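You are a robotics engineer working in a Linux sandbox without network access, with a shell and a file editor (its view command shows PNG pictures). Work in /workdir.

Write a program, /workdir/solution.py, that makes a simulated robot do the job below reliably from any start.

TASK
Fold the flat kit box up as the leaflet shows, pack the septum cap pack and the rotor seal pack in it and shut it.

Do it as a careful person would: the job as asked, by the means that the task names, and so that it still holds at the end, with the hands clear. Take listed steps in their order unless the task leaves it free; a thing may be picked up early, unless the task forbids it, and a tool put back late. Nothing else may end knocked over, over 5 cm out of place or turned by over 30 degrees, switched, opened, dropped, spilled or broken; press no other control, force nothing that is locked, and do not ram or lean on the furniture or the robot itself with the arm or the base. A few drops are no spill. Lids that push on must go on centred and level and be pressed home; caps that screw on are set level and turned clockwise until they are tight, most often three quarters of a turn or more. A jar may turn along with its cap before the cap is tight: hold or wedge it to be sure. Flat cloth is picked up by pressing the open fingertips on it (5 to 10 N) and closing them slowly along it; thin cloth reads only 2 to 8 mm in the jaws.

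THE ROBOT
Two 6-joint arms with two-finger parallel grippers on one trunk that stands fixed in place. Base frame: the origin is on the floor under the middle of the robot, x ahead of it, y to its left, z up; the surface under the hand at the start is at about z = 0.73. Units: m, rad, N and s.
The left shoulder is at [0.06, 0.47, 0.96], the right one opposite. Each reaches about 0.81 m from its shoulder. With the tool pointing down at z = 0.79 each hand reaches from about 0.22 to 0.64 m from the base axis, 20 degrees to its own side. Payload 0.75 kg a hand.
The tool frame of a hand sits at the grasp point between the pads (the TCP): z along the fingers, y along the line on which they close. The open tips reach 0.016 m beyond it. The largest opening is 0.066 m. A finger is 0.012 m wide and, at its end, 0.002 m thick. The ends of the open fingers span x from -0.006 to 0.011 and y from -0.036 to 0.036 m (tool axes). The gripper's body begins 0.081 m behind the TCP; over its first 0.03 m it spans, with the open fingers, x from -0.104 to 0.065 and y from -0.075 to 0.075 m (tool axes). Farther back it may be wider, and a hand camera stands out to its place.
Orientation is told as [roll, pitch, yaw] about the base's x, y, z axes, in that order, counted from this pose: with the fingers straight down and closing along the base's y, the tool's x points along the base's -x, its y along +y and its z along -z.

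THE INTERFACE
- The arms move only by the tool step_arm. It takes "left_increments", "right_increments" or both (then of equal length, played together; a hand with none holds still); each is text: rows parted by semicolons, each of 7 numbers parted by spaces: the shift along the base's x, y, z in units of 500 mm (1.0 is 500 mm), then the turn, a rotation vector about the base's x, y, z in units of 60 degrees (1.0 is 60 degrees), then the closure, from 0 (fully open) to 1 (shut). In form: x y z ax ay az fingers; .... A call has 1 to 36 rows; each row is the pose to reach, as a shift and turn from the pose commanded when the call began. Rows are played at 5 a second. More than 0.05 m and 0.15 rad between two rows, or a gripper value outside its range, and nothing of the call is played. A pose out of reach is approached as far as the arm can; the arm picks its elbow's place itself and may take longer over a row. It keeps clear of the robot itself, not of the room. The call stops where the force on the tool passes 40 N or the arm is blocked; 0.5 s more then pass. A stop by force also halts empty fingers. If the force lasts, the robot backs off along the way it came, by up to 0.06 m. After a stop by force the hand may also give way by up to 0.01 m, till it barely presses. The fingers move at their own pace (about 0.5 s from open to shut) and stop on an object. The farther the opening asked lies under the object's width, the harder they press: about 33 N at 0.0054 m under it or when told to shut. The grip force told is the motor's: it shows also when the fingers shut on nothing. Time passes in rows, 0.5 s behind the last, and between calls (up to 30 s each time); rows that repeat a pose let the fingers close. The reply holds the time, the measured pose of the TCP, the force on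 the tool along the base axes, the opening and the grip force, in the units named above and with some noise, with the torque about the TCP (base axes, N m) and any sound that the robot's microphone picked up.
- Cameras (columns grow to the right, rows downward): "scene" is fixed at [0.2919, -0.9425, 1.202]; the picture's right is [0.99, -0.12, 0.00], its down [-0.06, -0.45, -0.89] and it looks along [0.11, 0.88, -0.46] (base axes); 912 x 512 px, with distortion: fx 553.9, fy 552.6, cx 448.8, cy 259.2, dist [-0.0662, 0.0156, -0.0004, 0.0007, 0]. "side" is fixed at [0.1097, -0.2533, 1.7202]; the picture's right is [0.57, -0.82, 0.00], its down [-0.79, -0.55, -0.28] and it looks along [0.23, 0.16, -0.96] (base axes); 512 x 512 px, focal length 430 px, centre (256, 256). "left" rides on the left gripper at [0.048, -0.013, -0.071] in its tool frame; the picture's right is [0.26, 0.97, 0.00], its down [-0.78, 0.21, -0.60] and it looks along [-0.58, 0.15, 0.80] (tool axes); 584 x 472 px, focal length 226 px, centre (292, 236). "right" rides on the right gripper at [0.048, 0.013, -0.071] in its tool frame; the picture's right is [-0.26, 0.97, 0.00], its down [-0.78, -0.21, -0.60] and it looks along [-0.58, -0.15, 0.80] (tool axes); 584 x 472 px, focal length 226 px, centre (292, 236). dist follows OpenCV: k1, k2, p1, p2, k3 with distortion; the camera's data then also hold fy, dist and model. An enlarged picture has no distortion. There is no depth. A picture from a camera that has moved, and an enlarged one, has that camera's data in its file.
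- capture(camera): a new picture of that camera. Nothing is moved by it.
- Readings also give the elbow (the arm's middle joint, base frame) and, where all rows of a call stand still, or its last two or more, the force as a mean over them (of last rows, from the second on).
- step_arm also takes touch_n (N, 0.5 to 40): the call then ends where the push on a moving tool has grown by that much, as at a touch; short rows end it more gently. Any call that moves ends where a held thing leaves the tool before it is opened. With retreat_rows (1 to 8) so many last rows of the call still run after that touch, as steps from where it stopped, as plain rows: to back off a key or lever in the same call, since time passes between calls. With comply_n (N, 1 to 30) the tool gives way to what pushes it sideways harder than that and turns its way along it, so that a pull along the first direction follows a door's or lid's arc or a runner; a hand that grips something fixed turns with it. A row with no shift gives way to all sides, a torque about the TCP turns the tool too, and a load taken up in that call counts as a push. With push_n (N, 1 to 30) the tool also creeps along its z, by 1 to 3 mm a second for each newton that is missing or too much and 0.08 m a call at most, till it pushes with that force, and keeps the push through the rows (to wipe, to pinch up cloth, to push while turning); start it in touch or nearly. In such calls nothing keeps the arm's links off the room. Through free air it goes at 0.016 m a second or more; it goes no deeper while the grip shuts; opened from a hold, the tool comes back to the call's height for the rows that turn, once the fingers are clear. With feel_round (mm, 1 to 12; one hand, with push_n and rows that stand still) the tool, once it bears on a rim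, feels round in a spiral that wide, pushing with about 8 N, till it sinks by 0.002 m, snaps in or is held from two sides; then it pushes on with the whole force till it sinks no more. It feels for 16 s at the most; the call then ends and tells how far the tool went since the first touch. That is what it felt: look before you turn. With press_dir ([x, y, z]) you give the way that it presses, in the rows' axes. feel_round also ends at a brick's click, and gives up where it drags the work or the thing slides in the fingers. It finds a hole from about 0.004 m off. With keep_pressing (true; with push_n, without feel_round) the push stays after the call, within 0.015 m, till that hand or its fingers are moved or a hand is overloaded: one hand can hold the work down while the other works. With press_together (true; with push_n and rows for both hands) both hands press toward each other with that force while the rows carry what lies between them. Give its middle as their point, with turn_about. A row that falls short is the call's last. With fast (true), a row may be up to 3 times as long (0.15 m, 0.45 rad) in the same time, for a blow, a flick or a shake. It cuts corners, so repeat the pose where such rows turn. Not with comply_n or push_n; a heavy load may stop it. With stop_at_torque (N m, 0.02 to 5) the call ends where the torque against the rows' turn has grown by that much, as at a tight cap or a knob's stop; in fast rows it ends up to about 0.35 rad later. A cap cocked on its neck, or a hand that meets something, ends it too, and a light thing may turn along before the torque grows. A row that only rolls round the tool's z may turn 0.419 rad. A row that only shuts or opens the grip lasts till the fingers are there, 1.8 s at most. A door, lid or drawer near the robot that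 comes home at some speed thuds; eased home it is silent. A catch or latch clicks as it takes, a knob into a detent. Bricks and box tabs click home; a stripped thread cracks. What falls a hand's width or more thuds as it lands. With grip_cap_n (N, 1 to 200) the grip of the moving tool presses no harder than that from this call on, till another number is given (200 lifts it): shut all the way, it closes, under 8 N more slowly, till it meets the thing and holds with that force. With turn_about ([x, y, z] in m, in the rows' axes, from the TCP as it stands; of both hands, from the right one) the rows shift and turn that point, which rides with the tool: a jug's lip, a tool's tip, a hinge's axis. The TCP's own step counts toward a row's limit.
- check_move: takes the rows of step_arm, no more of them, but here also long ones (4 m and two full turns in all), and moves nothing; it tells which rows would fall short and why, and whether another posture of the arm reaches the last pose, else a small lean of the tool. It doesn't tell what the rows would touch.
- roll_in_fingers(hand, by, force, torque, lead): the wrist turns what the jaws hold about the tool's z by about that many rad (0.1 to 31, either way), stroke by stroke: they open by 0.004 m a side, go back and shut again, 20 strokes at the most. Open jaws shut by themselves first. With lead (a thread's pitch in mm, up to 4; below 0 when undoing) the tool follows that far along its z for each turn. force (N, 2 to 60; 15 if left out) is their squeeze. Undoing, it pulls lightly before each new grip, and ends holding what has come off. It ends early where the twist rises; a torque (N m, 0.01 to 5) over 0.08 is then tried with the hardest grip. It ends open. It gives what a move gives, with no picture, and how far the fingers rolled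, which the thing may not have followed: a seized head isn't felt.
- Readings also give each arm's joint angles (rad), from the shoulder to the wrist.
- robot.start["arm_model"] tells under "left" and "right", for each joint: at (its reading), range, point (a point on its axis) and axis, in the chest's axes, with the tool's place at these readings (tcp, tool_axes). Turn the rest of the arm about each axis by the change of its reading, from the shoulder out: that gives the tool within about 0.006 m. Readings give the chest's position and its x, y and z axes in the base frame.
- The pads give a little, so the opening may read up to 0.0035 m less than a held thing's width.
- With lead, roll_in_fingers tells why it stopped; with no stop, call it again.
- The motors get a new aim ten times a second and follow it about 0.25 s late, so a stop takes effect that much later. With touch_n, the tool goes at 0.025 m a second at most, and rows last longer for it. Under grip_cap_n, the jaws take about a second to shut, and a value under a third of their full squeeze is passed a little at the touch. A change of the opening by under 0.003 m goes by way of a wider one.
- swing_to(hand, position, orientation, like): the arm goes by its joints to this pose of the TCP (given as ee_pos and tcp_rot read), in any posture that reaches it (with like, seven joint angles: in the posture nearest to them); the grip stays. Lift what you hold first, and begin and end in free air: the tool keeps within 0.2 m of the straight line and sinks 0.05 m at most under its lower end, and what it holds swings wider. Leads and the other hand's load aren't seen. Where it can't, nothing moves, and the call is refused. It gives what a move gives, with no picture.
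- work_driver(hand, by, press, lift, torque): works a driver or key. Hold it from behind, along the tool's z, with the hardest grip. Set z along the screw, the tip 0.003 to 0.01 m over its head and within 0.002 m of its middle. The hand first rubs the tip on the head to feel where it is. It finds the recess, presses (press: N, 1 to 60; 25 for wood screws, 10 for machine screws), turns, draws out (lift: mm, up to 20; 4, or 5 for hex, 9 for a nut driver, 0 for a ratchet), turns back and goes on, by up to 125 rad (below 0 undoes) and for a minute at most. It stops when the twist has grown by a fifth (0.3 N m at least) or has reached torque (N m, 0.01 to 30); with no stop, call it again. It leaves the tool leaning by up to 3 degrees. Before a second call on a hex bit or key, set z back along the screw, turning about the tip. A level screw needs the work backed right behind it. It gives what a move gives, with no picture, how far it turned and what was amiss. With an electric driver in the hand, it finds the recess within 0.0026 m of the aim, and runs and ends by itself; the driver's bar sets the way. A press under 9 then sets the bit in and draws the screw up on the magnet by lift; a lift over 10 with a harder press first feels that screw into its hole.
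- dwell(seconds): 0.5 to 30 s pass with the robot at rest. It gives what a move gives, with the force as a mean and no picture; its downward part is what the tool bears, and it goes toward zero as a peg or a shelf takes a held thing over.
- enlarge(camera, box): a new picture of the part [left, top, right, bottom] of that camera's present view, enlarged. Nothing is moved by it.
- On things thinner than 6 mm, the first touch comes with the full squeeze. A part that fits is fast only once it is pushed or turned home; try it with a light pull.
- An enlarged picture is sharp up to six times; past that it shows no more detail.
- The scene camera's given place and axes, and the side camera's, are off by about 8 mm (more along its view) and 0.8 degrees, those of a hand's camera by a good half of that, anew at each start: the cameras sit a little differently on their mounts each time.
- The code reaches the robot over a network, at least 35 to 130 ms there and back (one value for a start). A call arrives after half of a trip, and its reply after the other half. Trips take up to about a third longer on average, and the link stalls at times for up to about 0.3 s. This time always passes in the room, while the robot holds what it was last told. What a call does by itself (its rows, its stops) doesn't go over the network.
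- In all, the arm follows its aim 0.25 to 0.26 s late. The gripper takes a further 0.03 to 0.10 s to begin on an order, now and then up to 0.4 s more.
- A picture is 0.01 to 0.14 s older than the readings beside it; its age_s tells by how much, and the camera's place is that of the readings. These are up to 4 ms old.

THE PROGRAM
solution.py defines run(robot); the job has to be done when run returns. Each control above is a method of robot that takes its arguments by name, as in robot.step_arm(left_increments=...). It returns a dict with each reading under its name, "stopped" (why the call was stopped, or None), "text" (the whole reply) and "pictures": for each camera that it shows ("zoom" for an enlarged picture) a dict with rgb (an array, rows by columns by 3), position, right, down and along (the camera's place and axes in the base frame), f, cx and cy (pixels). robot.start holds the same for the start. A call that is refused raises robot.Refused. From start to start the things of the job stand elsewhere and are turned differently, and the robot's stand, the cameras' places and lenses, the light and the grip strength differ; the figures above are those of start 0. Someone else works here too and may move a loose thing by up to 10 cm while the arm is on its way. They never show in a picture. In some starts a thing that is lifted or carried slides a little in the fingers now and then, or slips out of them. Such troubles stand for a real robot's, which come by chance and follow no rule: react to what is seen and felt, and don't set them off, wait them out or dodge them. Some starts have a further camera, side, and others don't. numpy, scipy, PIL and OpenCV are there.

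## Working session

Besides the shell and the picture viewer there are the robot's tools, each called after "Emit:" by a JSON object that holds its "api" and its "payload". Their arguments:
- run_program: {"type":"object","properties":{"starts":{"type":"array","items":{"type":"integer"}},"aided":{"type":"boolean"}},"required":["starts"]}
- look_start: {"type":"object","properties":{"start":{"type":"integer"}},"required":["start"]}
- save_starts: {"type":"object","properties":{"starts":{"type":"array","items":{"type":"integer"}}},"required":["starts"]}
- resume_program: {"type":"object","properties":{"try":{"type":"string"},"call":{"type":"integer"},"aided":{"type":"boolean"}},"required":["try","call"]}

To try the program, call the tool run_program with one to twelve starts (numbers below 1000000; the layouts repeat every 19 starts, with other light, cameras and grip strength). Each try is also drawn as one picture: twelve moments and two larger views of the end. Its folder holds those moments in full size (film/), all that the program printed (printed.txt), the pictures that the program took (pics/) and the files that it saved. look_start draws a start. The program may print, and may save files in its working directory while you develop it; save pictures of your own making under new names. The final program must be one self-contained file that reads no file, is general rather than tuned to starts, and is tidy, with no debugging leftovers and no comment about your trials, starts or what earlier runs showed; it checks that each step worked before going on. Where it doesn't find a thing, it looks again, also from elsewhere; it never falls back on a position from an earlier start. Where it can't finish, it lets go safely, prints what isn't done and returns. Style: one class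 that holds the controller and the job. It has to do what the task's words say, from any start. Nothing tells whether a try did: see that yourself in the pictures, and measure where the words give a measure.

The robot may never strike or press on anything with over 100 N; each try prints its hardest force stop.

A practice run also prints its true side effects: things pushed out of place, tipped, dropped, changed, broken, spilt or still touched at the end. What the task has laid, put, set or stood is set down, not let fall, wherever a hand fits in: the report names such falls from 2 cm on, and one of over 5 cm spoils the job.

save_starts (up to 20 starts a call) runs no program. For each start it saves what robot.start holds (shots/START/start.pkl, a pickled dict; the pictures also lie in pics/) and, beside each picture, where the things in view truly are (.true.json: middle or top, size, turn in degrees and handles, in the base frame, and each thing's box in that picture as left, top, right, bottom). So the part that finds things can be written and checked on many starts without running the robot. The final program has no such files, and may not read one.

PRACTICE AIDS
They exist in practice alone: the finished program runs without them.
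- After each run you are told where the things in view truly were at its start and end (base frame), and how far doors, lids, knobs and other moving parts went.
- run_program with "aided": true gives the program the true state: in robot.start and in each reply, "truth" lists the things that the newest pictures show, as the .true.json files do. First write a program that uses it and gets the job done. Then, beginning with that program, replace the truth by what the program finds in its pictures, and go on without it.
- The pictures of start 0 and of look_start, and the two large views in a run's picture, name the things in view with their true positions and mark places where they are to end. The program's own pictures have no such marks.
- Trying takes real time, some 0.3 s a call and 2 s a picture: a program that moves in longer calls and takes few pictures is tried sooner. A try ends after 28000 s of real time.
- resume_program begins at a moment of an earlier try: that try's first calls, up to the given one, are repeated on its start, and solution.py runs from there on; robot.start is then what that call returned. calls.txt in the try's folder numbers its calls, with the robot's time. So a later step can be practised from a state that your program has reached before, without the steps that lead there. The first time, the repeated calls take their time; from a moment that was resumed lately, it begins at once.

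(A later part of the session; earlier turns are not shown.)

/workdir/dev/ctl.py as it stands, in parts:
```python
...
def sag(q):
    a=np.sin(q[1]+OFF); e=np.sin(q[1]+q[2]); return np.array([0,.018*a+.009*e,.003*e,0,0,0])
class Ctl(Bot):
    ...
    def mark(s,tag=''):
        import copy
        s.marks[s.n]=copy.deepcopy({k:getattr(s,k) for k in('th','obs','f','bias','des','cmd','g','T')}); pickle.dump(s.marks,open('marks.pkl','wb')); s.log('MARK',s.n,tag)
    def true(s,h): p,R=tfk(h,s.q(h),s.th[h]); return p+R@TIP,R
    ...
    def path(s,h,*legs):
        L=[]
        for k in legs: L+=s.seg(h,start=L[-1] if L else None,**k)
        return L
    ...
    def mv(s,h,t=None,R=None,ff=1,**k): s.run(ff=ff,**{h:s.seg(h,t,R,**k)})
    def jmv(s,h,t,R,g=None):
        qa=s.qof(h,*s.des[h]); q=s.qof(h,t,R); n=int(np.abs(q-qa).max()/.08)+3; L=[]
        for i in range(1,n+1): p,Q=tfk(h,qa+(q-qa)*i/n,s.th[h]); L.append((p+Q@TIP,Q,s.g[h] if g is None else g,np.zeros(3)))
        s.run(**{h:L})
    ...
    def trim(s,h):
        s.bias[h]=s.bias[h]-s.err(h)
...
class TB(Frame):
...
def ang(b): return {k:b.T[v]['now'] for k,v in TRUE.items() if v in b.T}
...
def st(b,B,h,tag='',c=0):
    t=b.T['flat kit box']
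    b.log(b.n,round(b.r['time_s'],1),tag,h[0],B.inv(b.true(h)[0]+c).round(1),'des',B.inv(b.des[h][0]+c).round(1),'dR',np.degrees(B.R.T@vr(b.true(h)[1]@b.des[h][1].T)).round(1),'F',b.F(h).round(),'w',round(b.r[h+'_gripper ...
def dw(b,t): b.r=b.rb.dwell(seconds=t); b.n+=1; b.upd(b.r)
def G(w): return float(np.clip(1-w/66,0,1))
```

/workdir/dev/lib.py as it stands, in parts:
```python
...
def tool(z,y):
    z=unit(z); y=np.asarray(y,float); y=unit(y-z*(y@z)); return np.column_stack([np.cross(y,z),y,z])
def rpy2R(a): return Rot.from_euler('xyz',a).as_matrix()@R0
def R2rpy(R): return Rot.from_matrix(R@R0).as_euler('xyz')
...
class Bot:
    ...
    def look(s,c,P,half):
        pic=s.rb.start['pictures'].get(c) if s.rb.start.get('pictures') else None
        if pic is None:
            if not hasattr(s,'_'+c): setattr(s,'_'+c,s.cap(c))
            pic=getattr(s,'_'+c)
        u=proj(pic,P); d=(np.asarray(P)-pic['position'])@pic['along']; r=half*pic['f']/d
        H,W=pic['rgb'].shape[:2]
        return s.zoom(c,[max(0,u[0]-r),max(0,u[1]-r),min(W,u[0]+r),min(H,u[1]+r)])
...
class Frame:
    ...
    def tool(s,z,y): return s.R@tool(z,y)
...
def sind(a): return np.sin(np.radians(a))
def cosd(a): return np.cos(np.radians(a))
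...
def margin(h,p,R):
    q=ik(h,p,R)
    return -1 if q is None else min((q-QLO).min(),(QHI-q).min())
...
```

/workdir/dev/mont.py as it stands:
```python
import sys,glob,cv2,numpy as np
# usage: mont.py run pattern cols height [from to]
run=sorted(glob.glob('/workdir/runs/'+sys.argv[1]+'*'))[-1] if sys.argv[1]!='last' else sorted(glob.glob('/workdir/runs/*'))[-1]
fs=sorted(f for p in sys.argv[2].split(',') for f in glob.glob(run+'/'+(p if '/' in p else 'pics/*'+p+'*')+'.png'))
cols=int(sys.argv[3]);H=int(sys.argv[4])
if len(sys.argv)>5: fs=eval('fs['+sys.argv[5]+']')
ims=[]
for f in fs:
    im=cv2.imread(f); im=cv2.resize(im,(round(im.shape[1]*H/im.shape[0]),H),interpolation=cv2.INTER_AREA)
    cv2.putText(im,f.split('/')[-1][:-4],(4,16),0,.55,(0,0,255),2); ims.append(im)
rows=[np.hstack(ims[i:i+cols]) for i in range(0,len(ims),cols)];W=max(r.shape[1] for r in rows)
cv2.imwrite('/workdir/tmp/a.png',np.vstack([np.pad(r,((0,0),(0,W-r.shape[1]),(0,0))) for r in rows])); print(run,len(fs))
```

Emit:
{"api": "resume_program", "payload": {"try": "012_start4", "call": 37, "aided": true}}

```text
start 4: the program ran to its end; ended at 81 s after 16 calls; force stops 1, the hardest at 40 N; side effects: none; picture: runs/017_start4/film.png
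truly, at the start (base frame, m): flat kit box middle [0.373, -0.091, 0.731], turned -164.0 degrees; septum cap pack middle [0.349, 0.176, 0.742], turned -64.0 degrees; flat kit box inside top [0.374, -0.093, 0.733], turned -164.0 degrees; rotor seal pack middle [0.469, 0.15, 0.741], turned 113.0 degrees; flat kit box right side middle [0.272, -0.121, 0.731], turned to -0.0 degrees (shut 90.0, open 0.0); flat kit box front wall middle [0.346, 0.001, 0.731], turned to -0.0 degrees (shut 90.0, open 0.0); flat kit box back wall middle [0.4, -0.183, 0.731], turned to -0.0 degrees (shut 90.0, open 0.0); flat kit box right front ear middle [0.245, -0.027, 0.731], turned to -0.0 degrees (shut 90.0, open 0.0); flat kit box right back ear middle [0.298, -0.212, 0.731], turned to 0.0 degrees (shut 90.0, open 0.0); flat kit box wall top middle [0.339, 0.027, 0.731], turned to -0.0 degrees (shut 90.0, open 0.0); flat kit box left side middle [0.475, -0.062, 0.731], turned to -0.0 degrees (shut 90.0, open 0.0); flat kit box inner wall middle [0.331, 0.053, 0.731], turned to 0.0 degrees (shut 90.0, open 0.0); flat kit box left front ear middle [0.447, 0.032, 0.731], turned to -0.0 degrees (shut 90.0, open 0.0); flat kit box left back ear middle [0.501, -0.153, 0.731], turned to 0.0 degrees (shut 90.0, open 0.0); flat kit box lid middle [0.425, -0.27, 0.731], turned to 0.0 degrees (shut 90.0, open 0.0); flat kit box right lid wing middle [0.335, -0.3, 0.731], turned to 0.0 degrees (shut 90.0, open 0.0)
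truly, at the end (base frame, m): flat kit box middle [0.374, -0.09, 0.732], turned -164.0 degrees; septum cap pack middle [0.349, 0.176, 0.742], turned -64.0 degrees; flat kit box inside top [0.375, -0.092, 0.733], turned -164.0 degrees; rotor seal pack middle [0.469, 0.15, 0.741], turned 113.0 degrees; flat kit box right side middle [0.273, -0.12, 0.732], turned to 0.7 degrees (shut 90.0, open 0.0); flat kit box right back ear middle [0.3, -0.211, 0.732], turned to 0.1 degrees (shut 90.0, open 0.0); flat kit box right front ear middle [0.245, -0.027, 0.732], turned to -0.0 degrees (shut 90.0, open 0.0); flat kit box back wall middle [0.401, -0.182, 0.732], turned to 0.3 degrees (shut 90.0, open 0.0); flat kit box front wall middle [0.347, 0.002, 0.732], turned to 0.0 degrees (shut 90.0, open 0.0); flat kit box wall top middle [0.339, 0.028, 0.732], turned to -0.0 degrees (shut 90.0, open 0.0); flat kit box inner wall middle [0.331, 0.054, 0.732], turned to -0.0 degrees (shut 90.0, open 0.0); flat kit box right lid wing middle [0.337, -0.299, 0.732], turned to 0.0 degrees (shut 90.0, open 0.0); flat kit box left side middle [0.475, -0.06, 0.732], turned to -0.0 degrees (shut 90.0, open 0.0); flat kit box lid middle [0.427, -0.269, 0.732], turned to -0.4 degrees (shut 90.0, open 0.0); flat kit box left back ear middle [0.502, -0.152, 0.732], turned to 0.2 degrees (shut 90.0, open 0.0); flat kit box left front ear middle [0.448, 0.033, 0.732], turned to -0.0 degrees (shut 90.0, open 0.0)
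truly, parts that move: flat kit box right side turns from 90 (shut) to 0 (open) degrees: -0 at the start, -0 to 15.7 on the way, 0.7 at the end; flat kit box front wall turns from 90 (shut) to 0 (open) degrees: -0 at the start, -0 to -0 on the way, 0 at the end; flat kit box back wall turns from 90 (shut) to 0 (open) degrees: -0 at the start, -0 to 0.3 on the way, 0.3 at the end; flat kit box right front ear turns from 90 (shut) to 0 (open) degrees: -0 at the start, -0 to -0 on the way, -0 at the end; flat kit box right back ear turns from 90 (shut) to 0 (open) degrees: 0 at the start, 0 to 0.1 on the way, 0.1 at the end; flat kit box wall top turns from 90 (shut) to 0 (open) degrees: -0 at the start, -0 to -0 on the way, -0 at the end; flat kit box left side turns from 90 (shut) to 0 (open) degrees: -0 at the start, -0 to -0 on the way, -0 at the end; flat kit box inner wall turns from 90 (shut) to 0 (open) degrees: 0 at the start, 0 to 0 on the way, -0 at the end
```

```bash
cd /workdir; cat $(ls -d runs/* | tail -1)/log.txt; python dev/mont.py last zoom 2 400
```

```text
40 71.5  r [-100.4  -11.4    6.9] des [-99.  -10.    8.3] dR [-0.2  0.1 -0.1] F [-0.  0.  4.] w 65.9 0  [-0.  0.  1.] 0
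41 72.6 down r [-101.2  -11.8    1.7] des [-99.  -10.    1.3] dR [-0.1  0.5  0. ] F [-6. -9. 26.] w 65.9 0  [-0.  0.  1.] 0
44 73.7 close r [-99.9 -11.2   2.5] des [-98. -10.   2.] dR [-0.1  0.4  0.1] F [ -9. -12.  23.] w 60.5 2 side-=1 [-1.  1.  1.] 0
46 74.7 2 r [-99.8 -11.6   4. ] des [-98. -10.   4.] dR [-0.4  0.1  0.1] F [ -9. -11.  23.] w 60.4 7 side-=6 [-1.  1.  1.] 0
47 75.7 6 r [-99.2 -11.2   6.4] des [-97.8 -10.    5.9] dR [-0.4 -0.1  0.2] F [-10. -12.  23.] w 60.1 10 side-=11 [-1.  1.  1.] 0
48 76.6 10 r [-99.8 -11.7   7.4] des [-97.6 -10.    7.8] dR [-0.6 -0.3  0.3] F [-11. -12.  25.] w 59.3 10 side-=16 [-1.  1.  1.] 0
  stopped: stopped in row 2 (right hand): the force on the tool passed its limit at 40 N (the readings are from after the stop); the commanded pose is now the measured one
50 77.5 16 r [-99.3 -11.8   7.4] des [-99.3 -11.8   7.4] dR [0. 0. 0.] F [2. 4. 2.] w 53.0 0 side-=1 [1. 1. 1.] 0
51 79.0 22 r [-90.2  -5.4  22.5] des [-96.1 -10.   12.7] dR [ 1.3 -1.   0.1] F [-8. -9.  3.] w 51.8 0 side-=1 [1. 1. 2.] 0
52 80.5 30 r [-88.4  -5.6  26.5] des [-94.7 -10.   15.5] dR [ 1.2 -1.3  0.1] F [ -9. -10.   3.] w 49.9 0 side-=1 [1. 1. 2.] 0
MARK 53 
/workdir/runs/017_start4 4
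```

```bash
cd /workdir; cat > solution.py <<'E'
import sys; sys.path.insert(0,'/workdir/dev')
from ctl import *
def run(robot):
    b=Ctl(robot,('012_start4',37)); b.cap('side'); B=TB(b); h='right'; s=-1
    def pose(x,z,rho,w,sq=0,**k):
        # inner finger pad at (x,z); outer finger raised by rho
        y=np.array([s*cosd(rho),0,sind(rho)]); R=B.tool([s*sind(rho),0,-cosd(rho)],y*s)
        return dict(t=B.p(*(np.array([s*x,-30,z])+y*w/2)),R=R,g=G(w-sq),**k)
    k=pose(66,40,-3,66); b.jmv(h,k['t'],k['R'],g=0); b.mv(h,**pose(66,10,-3,66,v=.05)); st(b,B,h); b.trim(h)
    b.mv(h,**pose(66,3,-3,66,v=.03,F=[0,0,-7])); st(b,B,h,'down')
    b.mv(h,**pose(68,3,-2,61,2,n=2)); st(b,B,h,'close')
    def pa(a,**k):
        e=np.array([81.5+47.8*cosd(a)+sind(a)-68,1.5+47.8*sind(a)-1.5*cosd(a)-3]); return pose(68,3+max(0,sind(a)*1.),np.degrees(np.arctan2(e[1],e[0])),np.linalg.norm(e),3.5,**k)
    for a in(5,15,30,45,55):
        b.mv(h,**pa(a,n=2,w=.3)); st(b,B,h,a)
    b.look('scene',B.p(-100,0,15),.1); b.mark()
    b.mv(h,**pa(15,w=.3)); b.mv(h,**pose(66,6,5,66,F=[0,0,0])); st(b,B,h,'rel'); dw(b,3); st(b,B,h,'rel')
    b.mark()
E
```

```text
(no output)
```

Emit:
{"api": "resume_program", "payload": {"try": "012_start4", "call": 37, "aided": true}}

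```text
start 4: the program crashed; ended at 73 s after 5 calls; force stops 0; side effects: kit box is still touched; kit box right side is still touched; picture: runs/018_start4/film.png
truly, at the start (base frame, m): flat kit box middle [0.373, -0.091, 0.731], turned -164.0 degrees; septum cap pack middle [0.349, 0.176, 0.742], turned -64.0 degrees; flat kit box inside top [0.374, -0.093, 0.733], turned -164.0 degrees; rotor seal pack middle [0.469, 0.15, 0.741], turned 113.0 degrees; flat kit box right side middle [0.272, -0.121, 0.731], turned to -0.0 degrees (shut 90.0, open 0.0); flat kit box front wall middle [0.346, 0.001, 0.731], turned to -0.0 degrees (shut 90.0, open 0.0); flat kit box back wall middle [0.4, -0.183, 0.731], turned to -0.0 degrees (shut 90.0, open 0.0); flat kit box right front ear middle [0.245, -0.027, 0.731], turned to -0.0 degrees (shut 90.0, open 0.0); flat kit box right back ear middle [0.298, -0.212, 0.731], turned to 0.0 degrees (shut 90.0, open 0.0); flat kit box wall top middle [0.339, 0.027, 0.731], turned to -0.0 degrees (shut 90.0, open 0.0); flat kit box left side middle [0.475, -0.062, 0.731], turned to -0.0 degrees (shut 90.0, open 0.0); flat kit box inner wall middle [0.331, 0.053, 0.731], turned to 0.0 degrees (shut 90.0, open 0.0); flat kit box left front ear middle [0.447, 0.032, 0.731], turned to -0.0 degrees (shut 90.0, open 0.0); flat kit box left back ear middle [0.501, -0.153, 0.731], turned to 0.0 degrees (shut 90.0, open 0.0); flat kit box lid middle [0.425, -0.27, 0.731], turned to 0.0 degrees (shut 90.0, open 0.0); flat kit box right lid wing middle [0.335, -0.3, 0.731], turned to 0.0 degrees (shut 90.0, open 0.0)
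truly, at the end (base frame, m): flat kit box middle [0.372, -0.091, 0.731], turned -164.0 degrees; septum cap pack middle [0.349, 0.176, 0.742], turned -64.0 degrees; flat kit box inside top [0.372, -0.093, 0.733], turned -164.0 degrees; rotor seal pack middle [0.469, 0.15, 0.741], turned 113.0 degrees; flat kit box right side middle [0.27, -0.12, 0.732], turned to 1.3 degrees (shut 90.0, open 0.0); flat kit box right back ear middle [0.297, -0.212, 0.732], turned to 0.1 degrees (shut 90.0, open 0.0); flat kit box back wall middle [0.398, -0.183, 0.731], turned to 0.1 degrees (shut 90.0, open 0.0); flat kit box right front ear middle [0.243, -0.026, 0.732], turned to -0.0 degrees (shut 90.0, open 0.0); flat kit box right lid wing middle [0.333, -0.299, 0.732], turned to 0.0 degrees (shut 90.0, open 0.0); flat kit box front wall middle [0.345, 0.001, 0.732], turned to 0.1 degrees (shut 90.0, open 0.0); flat kit box lid middle [0.423, -0.27, 0.732], turned to -0.1 degrees (shut 90.0, open 0.0); flat kit box wall top middle [0.338, 0.027, 0.732], turned to -0.0 degrees (shut 90.0, open 0.0); flat kit box left side middle [0.473, -0.062, 0.732], turned to -0.0 degrees (shut 90.0, open 0.0); flat kit box inner wall middle [0.33, 0.053, 0.732], turned to -0.0 degrees (shut 90.0, open 0.0); flat kit box left back ear middle [0.499, -0.153, 0.732], turned to 0.0 degrees (shut 90.0, open 0.0); flat kit box left front ear middle [0.446, 0.032, 0.732], turned to -0.0 degrees (shut 90.0, open 0.0)
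truly, parts that move: flat kit box right side turns from 90 (shut) to 0 (open) degrees: -0 at the start, -0 to 1.3 on the way, 1.3 at the end; flat kit box front wall turns from 90 (shut) to 0 (open) degrees: -0 at the start, -0 to 0.1 on the way, 0.1 at the end; flat kit box back wall turns from 90 (shut) to 0 (open) degrees: -0 at the start, -0 to 0.1 on the way, 0.1 at the end; flat kit box right front ear turns from 90 (shut) to 0 (open) degrees: -0 at the start, -0 to -0 on the way, -0 at the end; flat kit box right back ear turns from 90 (shut) to 0 (open) degrees: 0 at the start, 0 to 0.1 on the way, 0.1 at the end; flat kit box wall top turns from 90 (shut) to 0 (open) degrees: -0 at the start, -0 to -0 on the way, -0 at the end; flat kit box left side turns from 90 (shut) to 0 (open) degrees: -0 at the start, -0 to -0 on the way, -0 at the end; flat kit box inner wall turns from 90 (shut) to 0 (open) degrees: 0 at the start, 0 to 0 on the way, -0 at the end
Traceback (most recent call last):
  File "solution.py", line 15, in run
    b.mv(h,**pa(a,n=2,w=.3)); st(b,B,h,a)
             ~~^^^^^^^^^^^^
  File "solution.py", line 13, in pa
    e=np.array([81.5+47.8*cosd(a)+sind(a)-68,1.5+47.8*sind(a)-1.5*cosd(a)-3]); return pose(68,3+max(0,sind(a)*1.),np.degrees(np.arctan2(e[1],e[0])),np.linalg.norm(e),3.5,**k)
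                                                                                      ~~~~^^^^^^^^^^^^^^^^^^^^^^^^^^^^^^^^^^^^^^^^^^^^^^^^^^^^^^^^^^^^^^^^^^^^^^^^^^^^^^^^^^^^
TypeError: run.<locals>.pose() got multiple values for argument 'w'
```

```bash
cd /workdir; cat $(ls -d runs/* | tail -1)/log.txt; python dev/mont.py last zoom 2 500
```

```text
40 71.3  r [-99.5 -31.5   7.2] des [-99.  -30.    8.3] dR [ 0.  -0.  -0.1] F [0. 0. 4.] w 65.9 0  [-0.  0.  1.] 0
41 72.2 down r [-100.9  -32.7    1.5] des [-99.  -30.    1.3] dR [-0.4  0.4  0.2] F [-6. -8. 20.] w 65.9 0  [-0.  0.  1.] 0
42 73.2 close r [-100.6  -30.9    1.7] des [-98.5 -30.    1.9] dR [-0.5  0.6  0.2] F [ -9. -12.  16.] w 60.5 4 side-=1 [-1.  1.  1.] 0Traceback (most recent call last):
  File "/workdir/dev/mont.py", line 11, in <module>
    rows=[np.hstack(ims[i:i+cols]) for i in range(0,len(ims),cols)];W=max(r.shape[1] for r in rows)
                                                                      ~~~^^^^^^^^^^^^^^^^^^^^^^^^^^
ValueError: max() iterable argument is empty
```

View /workdir/tmp/a.png

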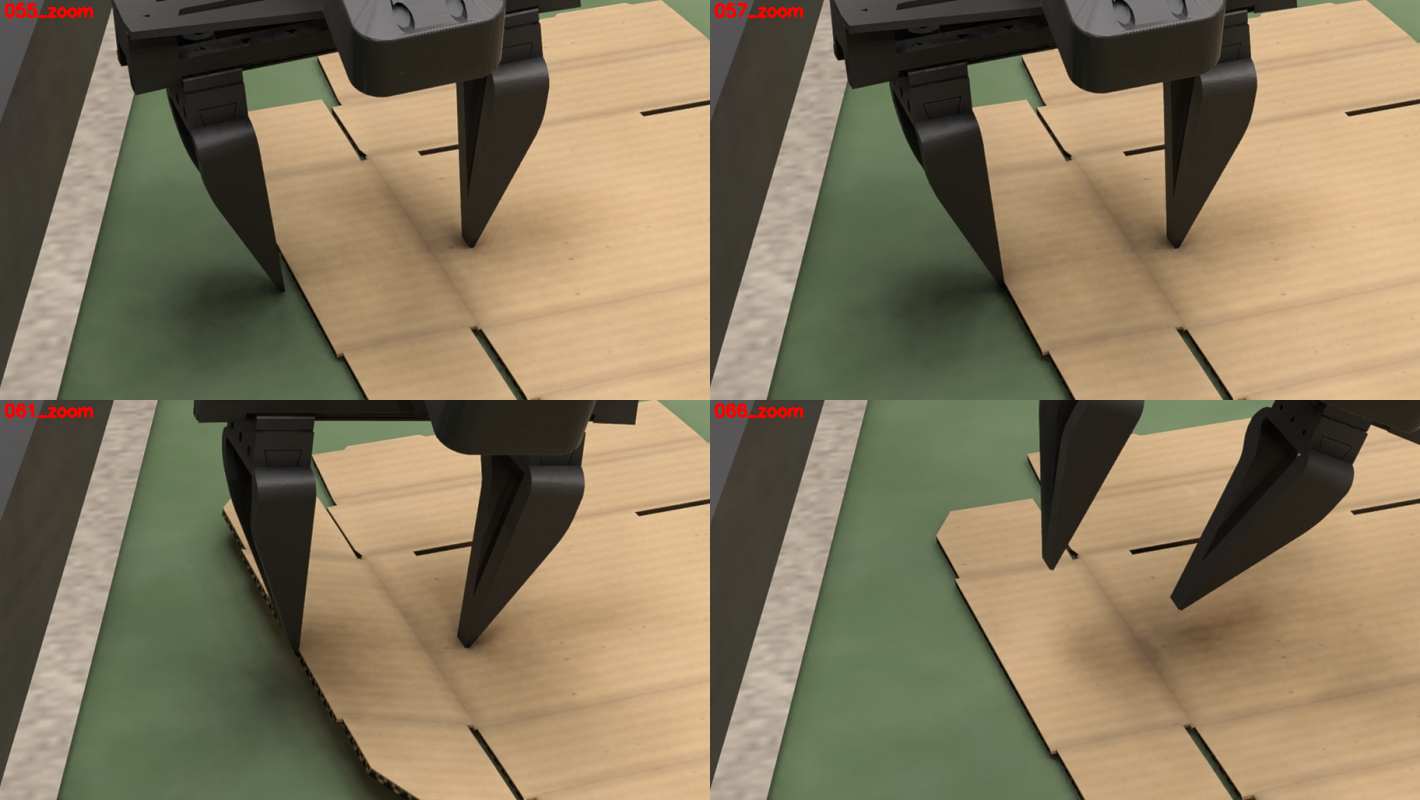

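```bash
cd /workdir; cat > dev/dry.py <<'E'
# kinematic dry run of solution.py: python dev/dry.py START [RUN MARK]
import sys,os,runpy; sys.path.insert(0,'/workdir/dev')
from ctl import *
class Mock:
    class Refused(Exception): pass
    def __init__(s,n,state=None):
        s.start=pickle.load(open(f'/workdir/shots/{n%19}/start.pkl','rb')); s.pics=s.start['pictures']; s.T={}
        for c in('side','scene','left','right'):
            for t in json.load(open(f'/workdir/shots/{n%19}/pics/000_{c}.true.json')): s.T[t['name']]=t
        s.start['truth']=list(s.T.values()); s.r={k:v for k,v in s.start.items() if k!='pictures'}; s.calls=0
        s.cmd={h:(np.array(s.r[h+'_ee_pos']),rpy2R(s.r[h+'_tcp_rot'])) for h in('left','right')}
        if state:
            M=pickle.load(open(f'/workdir/runs/{state[0]}/marks.pkl','rb'))[int(state[1])]; s.r['truth']=list(M['T'].values())
            for h in s.cmd: s.set(h,*M['cmd'][h],M['g'][h])
            s.start=dict(s.r)
    def set(s,h,p,R,g=None):
        q=ik(h,p,R)
        if q is None or margin(h,p,R)<0: print('DRY: unreachable',h,p,q); return
        s.cmd[h]=(p,R); q=q+sag(q); p,R=fk(h,q); s.r[h+'_ee_pos']=list(p); s.r[h+'_tcp_rot']=list(R2rpy(R)); s.r[h+'_joint angles']=list(np.insert(q,2,0))
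        if g is not None: s.r[h+'_gripper_width']=.066*(1-g)
    def out(s,dt=.7,**k): s.calls+=1; s.r['time_s']+=dt; return dict(s.r,stopped=None,text='',**k)
    def step_arm(s,**k):
        for h in s.cmd:
            if h+'_increments' in k:
                A=np.array([[float(x) for x in r.split()] for r in k[h+'_increments'].split(';')]); assert len(A)<=36 and (A[:,6]>=0).all() and (A[:,6]<=1).all(); p,R=s.cmd[h]
                for a in A: s.set(h,p+a[:3]*.5,rv(a[3:6]*np.pi/3)@R,a[6])
        return s.out(.6+.2*len(A))
    def swing_to(s,hand,position,orientation,like=None): s.set(hand,np.array(position),rpy2R(orientation)); return s.out(3)
    def dwell(s,seconds): return s.out(seconds)
    def capture(s,camera): return s.out(.1,pictures={camera:s.pics[camera]})
    def enlarge(s,camera,box): return s.out(.1,pictures={'zoom':s.pics[camera]})
if __name__=='__main__':
    m=Mock(int(sys.argv[1]),sys.argv[2:4]); os.makedirs('/workdir/tmp/dry',exist_ok=True); os.chdir('/workdir/tmp/dry'); open('log.txt','w'); t=m.r['time_s']
    runpy.run_path('/workdir/solution.py')['run'](m); print('dry ok: calls',m.calls,'time',round(m.r['time_s']-t))
E
sed -i 's/def pose(x,z,rho,w,sq=0,\*\*k)/def pose(x,z,rho,wd,sq=0,**k)/; s/+y\*w\/2)),R=R,g=G(w-sq)/+y*wd\/2)),R=R,g=G(wd-sq)/' solution.py; python dev/dry.py 4 012_start4 37
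```

```text
Traceback (most recent call last):
  File "/workdir/dev/dry.py", line 33, in <module>
    m=Mock(int(sys.argv[1]),sys.argv[2:4]); os.makedirs('/workdir/tmp/dry',exist_ok=True); os.chdir('/workdir/tmp/dry'); open('log.txt','w'); t=m.r['time_s']
  File "/workdir/dev/dry.py", line 9, in __init__
    for t in json.load(open(f'/workdir/shots/{n%19}/pics/000_{c}.true.json')): s.T[t['name']]=t
                                                                                   ~^^^^^^^^
TypeError: string indices must be integers, not 'str'
```

```bash
cd /workdir; sed -i "s/\.true\.json')): s\.T/.true.json'))['things']: s.T/" dev/dry.py; python dev/dry.py 4 012_start4 37
```

```text
dry ok: calls 15 time 22
```

Emit:
{"api": "resume_program", "payload": {"try": "012_start4", "call": 37, "aided": true}}

```text
start 4: the program ran to its end; ended at 87 s after 15 calls; force stops 0; side effects: none; picture: runs/019_start4/film.png
truly, at the start (base frame, m): flat kit box middle [0.373, -0.091, 0.731], turned -164.0 degrees; septum cap pack middle [0.349, 0.176, 0.742], turned -64.0 degrees; flat kit box inside top [0.374, -0.093, 0.733], turned -164.0 degrees; rotor seal pack middle [0.469, 0.15, 0.741], turned 113.0 degrees; flat kit box right side middle [0.272, -0.121, 0.731], turned to -0.0 degrees (shut 90.0, open 0.0); flat kit box front wall middle [0.346, 0.001, 0.731], turned to -0.0 degrees (shut 90.0, open 0.0); flat kit box back wall middle [0.4, -0.183, 0.731], turned to -0.0 degrees (shut 90.0, open 0.0); flat kit box right front ear middle [0.245, -0.027, 0.731], turned to -0.0 degrees (shut 90.0, open 0.0); flat kit box right back ear middle [0.298, -0.212, 0.731], turned to 0.0 degrees (shut 90.0, open 0.0); flat kit box wall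 top middle [0.339, 0.027, 0.731], turned to -0.0 degrees (shut 90.0, open 0.0); flat kit box left side middle [0.475, -0.062, 0.731], turned to -0.0 degrees (shut 90.0, open 0.0); flat kit box inner wall middle [0.331, 0.053, 0.731], turned to 0.0 degrees (shut 90.0, open 0.0); flat kit box left front ear middle [0.447, 0.032, 0.731], turned to -0.0 degrees (shut 90.0, open 0.0); flat kit box left back ear middle [0.501, -0.153, 0.731], turned to 0.0 degrees (shut 90.0, open 0.0); flat kit box lid middle [0.425, -0.27, 0.731], turned to 0.0 degrees (shut 90.0, open 0.0); flat kit box right lid wing middle [0.335, -0.3, 0.731], turned to 0.0 degrees (shut 90.0, open 0.0)
truly, at the end (base frame, m): flat kit box middle [0.379, -0.088, 0.731], turned -164.0 degrees; septum cap pack middle [0.349, 0.176, 0.742], turned -64.0 degrees; flat kit box inside top [0.379, -0.089, 0.733], turned -164.0 degrees; rotor seal pack middle [0.469, 0.15, 0.741], turned 113.0 degrees; flat kit box right side middle [0.278, -0.117, 0.735], turned to 8.1 degrees (shut 90.0, open 0.0); flat kit box right back ear middle [0.305, -0.209, 0.735], turned to 0.1 degrees (shut 90.0, open 0.0); flat kit box back wall middle [0.406, -0.18, 0.732], turned to 0.0 degrees (shut 90.0, open 0.0); flat kit box right front ear middle [0.25, -0.024, 0.735], turned to -0.0 degrees (shut 90.0, open 0.0); flat kit box right lid wing middle [0.341, -0.296, 0.732], turned to 0.0 degrees (shut 90.0, open 0.0); flat kit box front wall middle [0.352, 0.004, 0.732], turned to 0.1 degrees (shut 90.0, open 0.0); flat kit box lid middle [0.431, -0.266, 0.732], turned to -0.1 degrees (shut 90.0, open 0.0); flat kit box wall top middle [0.344, 0.031, 0.732], turned to -0.0 degrees (shut 90.0, open 0.0); flat kit box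 left side middle [0.48, -0.058, 0.731], turned to 0.0 degrees (shut 90.0, open 0.0); flat kit box inner wall middle [0.337, 0.056, 0.732], turned to -0.0 degrees (shut 90.0, open 0.0); flat kit box left back ear middle [0.507, -0.15, 0.732], turned to 0.1 degrees (shut 90.0, open 0.0); flat kit box left front ear middle [0.453, 0.035, 0.731], turned to -0.0 degrees (shut 90.0, open 0.0)
truly, parts that move: flat kit box right side turns from 90 (shut) to 0 (open) degrees: -0 at the start, -0 to 29 on the way, 8.1 at the end; flat kit box front wall turns from 90 (shut) to 0 (open) degrees: -0 at the start, -0 to 0.1 on the way, 0.1 at the end; flat kit box back wall turns from 90 (shut) to 0 (open) degrees: -0 at the start, -0 to 0.1 on the way, 0 at the end; flat kit box right front ear turns from 90 (shut) to 0 (open) degrees: -0 at the start, -0 to -0 on the way, -0 at the end; flat kit box right back ear turns from 90 (shut) to 0 (open) degrees: 0 at the start, 0 to 0.1 on the way, 0.1 at the end; flat kit box wall top turns from 90 (shut) to 0 (open) degrees: -0 at the start, -0 to -0 on the way, -0 at the end; flat kit box left side turns from 90 (shut) to 0 (open) degrees: -0 at the start, -0 to -0 on the way, 0 at the end; flat kit box inner wall turns from 90 (shut) to 0 (open) degrees: 0 at the start, 0 to 0 on the way, -0 at the end
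```

```bash
cd /workdir; cat $(ls -d runs/* | tail -1)/log.txt; python dev/mont.py last zoom 2 500
```

```text
40 71.3  r [-99.5 -31.5   7.2] des [-99.  -30.    8.3] dR [ 0.  -0.  -0.1] F [0. 0. 4.] w 65.9 0  [-0.  0.  1.] 0
41 72.2 down r [-100.9  -32.7    1.5] des [-99.  -30.    1.3] dR [-0.4  0.4  0.2] F [-6. -8. 20.] w 65.9 0  [-0.  0.  1.] 0
42 73.2 close r [-100.6  -30.9    1.7] des [-98.5 -30.    1.9] dR [-0.5  0.6  0.2] F [ -9. -12.  16.] w 60.5 4 side-=1 [-1.  1.  1.] 0
43 74.1 5 r [-100.5  -31.7    3.2] des [-98.6 -30.    3.7] dR [-0.5  0.6  0.2] F [-6. -9. 13.] w 60.1 8 side-=5 [-1.  1.  1.] 0
44 75.2 15 r [-99.2 -31.3   7.2] des [-98. -30.   8.] dR [-0.5 -0.1  0.2] F [ -9. -10.  12.] w 59.7 6 side-=14 [-1.  1.  1.] 0
45 76.6 30 r [-96.5 -30.5  13.5] des [-95.7 -30.   14.1] dR [-0.8 -0.1  1. ] F [-10.  -9.  11.] w 57.1 6 side-=29 [1. 2. 1.] 0
46 78.0 45 r [-93.1 -30.2  17.5] des [-92.  -30.   19.3] dR [-0.7 -0.8  1.9] F [-11.  -9.  10.] w 52.4 0 side-=8 [3. 3. 1.] 0
47 79.6 55 r [-88.7 -29.8  19.5] des [-88.9 -30.   22.2] dR [-0.6 -1.3  2.3] F [-13.  -9.  11.] w 50.7 0 side-=8 [4. 2. 1.] 0
MARK 49 
51 83.2 rel r [-98.3 -30.5   8.8] des [-98.9 -30.    8.9] dR [0.  0.5 0. ] F [ 7.  8. -6.] w 66.0 0 side-=8 [7. 2. 1.] 0
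52 86.8 rel r [-98.5 -30.7   9.4] des [-98.9 -30.    8.9] dR [0.1 0.4 0. ] F [ 6.  8. -6.] w 66.0 0 side-=8 [7. 2. 1.] 0
MARK 52 
/workdir/runs/019_start4 1
```

```bash
cd /workdir; cat > solution.py <<'E'
import sys; sys.path.insert(0,'/workdir/dev')
from ctl import *
def run(robot):
    b=Ctl(robot,('019_start4',52)); b.cap('side'); B=TB(b,False); h='right'; s=-1
    def pose(x,z,rho,wd,sq=0,**k):
        y=np.array([s*cosd(rho),0,sind(rho)]); R=B.tool([s*sind(rho),0,-cosd(rho)],y*s)
        return dict(t=B.p(*(np.array([s*x,-30,z])+y*wd/2)),R=R,g=G(wd-sq),**k)
    b.mv(h,**pose(67,14,-2,66)); st(b,B,h,'start')
    b.mv(h,**pose(67,3,-2,66,v=.03,F=[0,0,-7])); st(b,B,h,'down')
    a0=ang(b)['side-']; ov=47.8*sind(a0)-1
    def pa(a,**k):
        e=np.array([81.5+47.8*cosd(a)+1.5*sind(a)-69,1.5+47.8*sind(a)-1.5*cosd(a)-3]); L=np.linalg.norm(e)
        return pose(69,3+sind(a),np.degrees(np.arctan2(e[1],e[0])-np.arcsin((ov+a*.05)/L)),np.sqrt(L*L-ov*ov),3.5,**k)
    for a in(a0,30,45,60):
        b.mv(h,**pa(a,n=2,w=.4)); st(b,B,h,a)
    b.look('scene',B.p(-100,0,15),.1); b.mark()
    k=pa(30,w=.5); b.mv(h,**k); b.mv(h,**pose(64,8,0,66,F=[0,0,0])); st(b,B,h,'rel')
    B=TB(b,False); a0=ang(b)['side-']
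    b.mv(h,**pose(62,4,0,66)); st(b,B,h,'low')
    L=[]
    ov=47.8*sind(a0)-4
    for a in np.linspace(a0,90,6):
        xe=81.5+47.8*cosd(a)+1.5*sind(a); z=max(4,1.5+47.8*sind(a)-ov-1); xi=81.5+(z-1.5)*cosd(a)/sind(a)-1.5/sind(a)
        L.append(pose(xi,z,0,xe-xi,3,n=2))
    b.run(right=b.path(h,*L)); b.mv(h,g=1,n=2); st(b,B,h,'pinch');b.look('scene',B.p(-100,0,15),.1); b.mark()
    r=z-1.5
    def rot(a,g=1,dr=0): rho=a-90; return dict(t=B.p(s*(81.5+(r+dr)*cosd(a)),-30,1.5+(r+dr)*sind(a)),R=B.tool([s*sind(rho),0,-cosd(rho)],[cosd(rho),0,s*sind(rho)]),g=g)
    for top in(90,105,120,135):
        b.run(right=b.path(h,*[rot(a) for a in range(90,top+1,15)])); st(b,B,h,top)
        b.run(right=b.path(h,rot(top-25),dict(g=.3,n=3))); st(b,B,h,'rel'); dw(b,3); st(b,B,h,'3s')
        b.mv(h,g=1,n=4)
    b.mv(h,g=.3,n=3); dw(b,20); st(b,B,h,'20s');b.look('scene',B.p(-100,0,15),.1);dw(b,30); st(b,B,h,'50s')
    b.mark()
E
python dev/dry.py 4 019_start4 52
```

```text
Traceback (most recent call last):
  File "/workdir/dev/dry.py", line 34, in <module>
    runpy.run_path('/workdir/solution.py')['run'](m); print('dry ok: calls',m.calls,'time',round(m.r['time_s']-t))
    ~~~~~~~~~~~~~~~~~~~~~~~~~~~~~~~~~~~~~~~~~~~~~^^^
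  File "/workdir/solution.py", line 30, in run
    b.run(right=b.path(h,rot(top-25),dict(g=.3,n=3))); st(b,B,h,'rel'); dw(b,3); st(b,B,h,'3s')
    ~~~~~^^^^^^^^^^^^^^^^^^^^^^^^^^^^^^^^^^^^^^^^^^^^
  File "/workdir/dev/ctl.py", line 44, in run
    if q is None or (q>QHI).any() or (q<QLO).any(): raise RuntimeError(f'unreachable {h} {t} {q}')
                                                    ^^^^^^^^^^^^^^^^^^^^^^^^^^^^^^^^^^^^^^^^^^^^^^
RuntimeError: unreachable right [ 0.2914 -0.145   0.7714] [ 1.1045  0.3749  2.1834 -0.8697  0.4315 -3.1435]
```

```bash
cd /workdir; sed -i 's/rot(top-25)/rot(max(top-25,88))/' solution.py; python dev/dry.py 4 019_start4 52
```

```text
dry ok: calls 35 time 98
```

Emit:
{"api": "resume_program", "payload": {"try": "019_start4", "call": 52, "aided": true}}

```text
start 4: the program ran to its end; ended at 188 s after 35 calls; force stops 0; side effects: none; picture: runs/020_start4/film.png
truly, at the start (base frame, m): flat kit box middle [0.373, -0.091, 0.731], turned -164.0 degrees; septum cap pack middle [0.349, 0.176, 0.742], turned -64.0 degrees; flat kit box inside top [0.374, -0.093, 0.733], turned -164.0 degrees; rotor seal pack middle [0.469, 0.15, 0.741], turned 113.0 degrees; flat kit box right side middle [0.272, -0.121, 0.731], turned to -0.0 degrees (shut 90.0, open 0.0); flat kit box front wall middle [0.346, 0.001, 0.731], turned to -0.0 degrees (shut 90.0, open 0.0); flat kit box back wall middle [0.4, -0.183, 0.731], turned to -0.0 degrees (shut 90.0, open 0.0); flat kit box right front ear middle [0.245, -0.027, 0.731], turned to -0.0 degrees (shut 90.0, open 0.0); flat kit box right back ear middle [0.298, -0.212, 0.731], turned to 0.0 degrees (shut 90.0, open 0.0); flat kit box wall top middle [0.339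, 0.027, 0.731], turned to -0.0 degrees (shut 90.0, open 0.0); flat kit box left side middle [0.475, -0.062, 0.731], turned to -0.0 degrees (shut 90.0, open 0.0); flat kit box inner wall middle [0.331, 0.053, 0.731], turned to 0.0 degrees (shut 90.0, open 0.0); flat kit box left front ear middle [0.447, 0.032, 0.731], turned to -0.0 degrees (shut 90.0, open 0.0); flat kit box left back ear middle [0.501, -0.153, 0.731], turned to 0.0 degrees (shut 90.0, open 0.0); flat kit box lid middle [0.425, -0.27, 0.731], turned to 0.0 degrees (shut 90.0, open 0.0); flat kit box right lid wing middle [0.335, -0.3, 0.731], turned to 0.0 degrees (shut 90.0, open 0.0)
truly, at the end (base frame, m): flat kit box middle [0.418, -0.075, 0.732], turned -163.0 degrees; septum cap pack middle [0.349, 0.176, 0.742], turned -64.0 degrees; flat kit box inside top [0.419, -0.077, 0.733], turned -163.0 degrees; rotor seal pack middle [0.469, 0.15, 0.741], turned 113.0 degrees; flat kit box right side middle [0.318, -0.106, 0.737], turned to 13.7 degrees (shut 90.0, open 0.0); flat kit box right back ear middle [0.347, -0.197, 0.737], turned to -0.0 degrees (shut 90.0, open 0.0); flat kit box back wall middle [0.447, -0.167, 0.732], turned to -0.1 degrees (shut 90.0, open 0.0); flat kit box right front ear middle [0.289, -0.013, 0.737], turned to -0.1 degrees (shut 90.0, open 0.0); flat kit box right lid wing middle [0.384, -0.284, 0.732], turned to 0.0 degrees (shut 90.0, open 0.0); flat kit box front wall middle [0.39, 0.016, 0.732], turned to 0.1 degrees (shut 90.0, open 0.0); flat kit box wall top middle [0.382, 0.042, 0.732], turned to -0.1 degrees (shut 90.0, open 0.0); flat kit box lid middle [0.474, -0.253, 0.732], turned to 0.1 degrees (shut 90.0, open 0.0); flat kit box left side middle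 [0.519, -0.044, 0.732], turned to 1.3 degrees (shut 90.0, open 0.0); flat kit box inner wall middle [0.374, 0.068, 0.732], turned to -0.0 degrees (shut 90.0, open 0.0); flat kit box left back ear middle [0.547, -0.135, 0.732], turned to 0.3 degrees (shut 90.0, open 0.0); flat kit box left front ear middle [0.49, 0.049, 0.732], turned to 0.3 degrees (shut 90.0, open 0.0)
truly, parts that move: flat kit box right side turns from 90 (shut) to 0 (open) degrees: -0 at the start, -0 to 33.8 on the way, 13.7 at the end; flat kit box front wall turns from 90 (shut) to 0 (open) degrees: -0 at the start, -0 to 0.3 on the way, 0.1 at the end; flat kit box back wall turns from 90 (shut) to 0 (open) degrees: -0 at the start, -0.1 to 0.1 on the way, -0.1 at the end; flat kit box right front ear turns from 90 (shut) to 0 (open) degrees: -0 at the start, -0.1 to -0 on the way, -0.1 at the end; flat kit box right back ear turns from 90 (shut) to 0 (open) degrees: 0 at the start, 0 to 0.1 on the way, -0 at the end; flat kit box wall top turns from 90 (shut) to 0 (open) degrees: -0 at the start, -0.1 to -0 on the way, -0.1 at the end; flat kit box left side turns from 90 (shut) to 0 (open) degrees: -0 at the start, -0 to 1.6 on the way, 1.3 at the end; flat kit box inner wall turns from 90 (shut) to 0 (open) degrees: 0 at the start, 0 to 0 on the way, -0 at the end
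```

```bash
cd /workdir; cat $(ls -d runs/* | tail -1)/log.txt; python dev/mont.py last zoom 3 400
```

```text
54 87.7 start r [-100.3  -29.7   11.6] des [-100.   -30.    12.8] dR [-0.4  0.5 -0.1] F [ 7.  9. -6.] w 65.6 0 side-=8 [0. 0. 2.] 0
55 88.7 down r [-100.1  -30.     2. ] des [-100.   -30.     1.8] dR [-0.3  0.2  0.1] F [-5. -7. 14.] w 65.3 0 side-=8 [0. 0. 1.] 0
56 89.7 8.0 r [-99.4 -30.1   1.4] des [-98.9 -30.    1.9] dR [-0.3  0.3  0.2] F [2. 3. 7.] w 58.8 8 side-=8 [-1.  0.  1.] 0
57 91.0 30 r [-99.7 -29.7   9.2] des [-97.3 -30.   10.6] dR [-0.5 -0.2  0.5] F [-9. -8. 10.] w 55.6 2 side-=27 [0. 0. 1.] 0
58 92.7 45 r [-95.4 -29.6  14.3] des [-94.5 -30.   15.8] dR [-0.3 -0.5  1.8] F [-10.  -9.  10.] w 52.0 0 side-=13 [2. 1. 1.] 0
59 93.8 60 r [-91.4 -30.2  17.6] des [-90.6 -30.   20.1] dR [-0.6 -1.1  2. ] F [-13. -10.  12.] w 49.3 0 side-=13 [2. 1. 1.] 0
MARK 61 
63 96.5 rel r [-98.9 -29.    8.5] des [-97. -30.   8.] dR [-0.1  0.5  0.4] F [ 7.  8. -8.] w 66.3 0 side-=13 [7. 1. 1.] 0
64 97.3 low r [-98.  -26.9   5.9] des [-95. -30.   4.] dR [-0.  -0.1  0.1] F [-6. -9.  3.] w 66.3 0 side-=13 [0. 0. 1.] 0
66 101.2 pinch r [-82.3 -29.1  43.1] des [-81.5 -30.   41.3] dR [0.  0.1 0.4] F [-3. -5.  0.] w 8.1 18 side+=2 side-=34 [32. -0. 11.] 5
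MARK 67 
68 102.0 90 r [-82.  -28.8  43.3] des [-81.5 -30.   41.3] dR [0.1 0.  0.4] F [-3. -5.  0.] w 8.1 18 side+=2 side-=34 [32. -0. 12.] 5
69 103.6 rel r [-84.1 -31.5  39.3] des [-82.9 -30.   41.3] dR [-0.1  0.5  0.2] F [ 7. 10. -5.] w 46.4 0 side+=1 side-=14 [34. -0.  2.] 0
70 107.1 3s r [-84.1 -31.5  39.7] des [-82.9 -30.   41.3] dR [-0.1  0.4  0.2] F [ 6.  8. -5.] w 46.4 0 side+=1 side-=14 [34. -0.  2.] 0
72 109.8 105 r [-70.6 -29.1  44. ] des [-71.2 -30.   39.9] dR [ 0.5 -0.3  0.4] F [-8. -8.  2.] w 0.3 20 side+=1 side-=14 [34. -0.  2.] 0
73 111.8 rel r [-85.4 -29.4  41. ] des [-82.9 -30.   41.3] dR [-0.   0.3  0.2] F [ 8.  9. -5.] w 46.0 0 side+=1 side-=14 [34. -0.  2.] 0
74 115.3 3s r [-85.8 -29.7  41.4] des [-82.9 -30.   41.3] dR [-0.   0.3  0.2] F [ 6.  8. -6.] w 46.0 0 side+=1 side-=14 [34. -0.  2.] 0
76 118.6 120 r [-60.3 -29.7  40.1] des [-61.6 -30.   36. ] dR [ 0.4 -0.2  0.5] F [-11. -10.   2.] w 0.2 23 side+=1 side-=14 [34. -0.  2.] 0
77 121.0 rel r [-80.8 -29.   40.4] des [-78.  -30.   41.2] dR [-0.1  0.1  0.3] F [ 8. 10. -5.] w 46.4 0 side+=1 side-=14 [34. -0.  2.] 0
78 124.5 3s r [-81.2 -29.6  40.3] des [-78.  -30.   41.2] dR [-0.2  0.1  0.3] F [ 7.  9. -5.] w 46.4 0 side+=1 side-=14 [34. -0.  2.] 0
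80 128.4 135 r [-52.1 -29.6  34.5] des [-53.4 -30.   29.6] dR [ 0.1 -0.4  0.2] F [-15. -14.   3.] w 0.1 22 side+=1 side-=14 [34. -0.  2.] 0
81 130.6 rel r [-69.6 -29.8  36.7] des [-67.9 -30.   38.9] dR [-0.   0.1  0.2] F [12. 10. -5.] w 45.8 0 side+=1 side-=14 [34. -0.  2.] 0
82 134.1 3s r [-69.6 -29.8  37.1] des [-67.9 -30.   38.9] dR [0.  0.  0.2] F [ 8. 10. -6.] w 45.8 0 side+=1 side-=14 [34. -0.  2.] 0
85 157.6 20s r [-68.6 -29.4  39.7] des [-67.9 -30.   38.9] dR [ 0.  -0.   0.3] F [-3. -4. -1.] w 46.3 0 side+=1 side-=14 [34. -0.  2.] 0
87 188.2 50s r [-67.8 -28.7  40.6] des [-67.9 -30.   38.9] dR [ 0.1 -0.1  0.2] F [ 0.  0. -1.] w 46.3 0 side+=1 side-=14 [34. -0.  2.] 0
MARK 87 
/workdir/runs/020_start4 3
```

```bash
cd /workdir; cat > solution.py <<'E'
import sys; sys.path.insert(0,'/workdir/dev')
from ctl import *
def run(robot):
    b=Ctl(robot,('012_start4',37)); b.cap('side'); B=TB(b); h='right'; s=-1
    def pose(x,z,rho,wd,sq=0,**k):
        y=np.array([s*cosd(rho),0,sind(rho)]); R=B.tool([s*sind(rho),0,-cosd(rho)],y*s)
        return dict(t=B.p(*(np.array([s*x,-30,z])+y*wd/2)),R=R,g=G(wd-sq),**k)
    k=pose(66,40,-3,66); b.jmv(h,k['t'],k['R'],g=0); b.mv(h,**pose(66,10,-3,66,v=.05)); b.trim(h)
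    b.mv(h,**pose(66,3,-3,66,v=.03,F=[0,0,-10])); st(b,B,h,'down')
    b.mv(h,**pose(68,3,-2,61,2,n=2)); st(b,B,h,'close')
    def pa(a,**k):
        xi=68+.18*a
        e=np.array([81.5+47.8*cosd(a)+sind(a)-xi,1.5+47.8*sind(a)-1.5*cosd(a)-3]); return pose(xi,3+max(0,sind(a)*1.),np.degrees(np.arctan2(e[1],e[0])),np.linalg.norm(e),4,**k)
    for A in((5,15,25),(35,),(45,),(52,)):
        b.run(right=b.path(h,*[pa(a,w=.4) for a in A])); st(b,B,h,A[-1])
    b.look('scene',B.p(-100,0,15),.1); b.mark()
    b.mv(h,**pa(30,w=.5)); b.mv(h,**pose(66,10,5,66,F=[0,0,0])); st(b,B,h,'rel')
    b.mark()
    B=TB(b,False); a0=ang(b)['side-']
    if a0<20: return
    b.mv(h,**pose(62,4,0,66)); st(b,B,h,'low')
    L=[]
    ov=47.8*sind(a0)-4
    for a in np.linspace(a0,90,6):
        xe=81.5+47.8*cosd(a)+1.5*sind(a); z=max(4,1.5+47.8*sind(a)-ov-1-(a-a0)*.1); xi=81.5+(z-1.5)*cosd(a)/sind(a)-1.5/sind(a)
        L.append(pose(xi,z,0,xe-xi,3,n=2))
    b.run(right=b.path(h,*L)); b.mv(h,g=1,n=2); st(b,B,h,'pinch');b.look('scene',B.p(-100,0,15),.1); b.mark()
    if ang(b)['side-']<70: return
    r=z-1.5
    def rot(a,g=1,dr=0): rho=a-90; return dict(t=B.p(s*(81.5+(r+dr)*cosd(a)),-30,1.5+(r+dr)*sind(a)),R=B.tool([s*sind(rho),0,-cosd(rho)],[cosd(rho),0,s*sind(rho)]),g=g)
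    for top in(90,105,120,135):
        b.run(right=b.path(h,*[rot(a) for a in range(90,top+1,15)])); st(b,B,h,top)
        b.run(right=b.path(h,rot(max(top-25,88)),dict(g=.3,n=3))); st(b,B,h,'rel')
        b.mv(h,g=1,n=4)
    b.mv(h,g=.3,n=3); dw(b,20); st(b,B,h,'20s');b.look('scene',B.p(-100,0,15),.1);dw(b,30); st(b,B,h,'50s')
    b.mark()
E
python dev/dry.py 4 012_start4 37
```

```text
dry ok: calls 13 time 17
```

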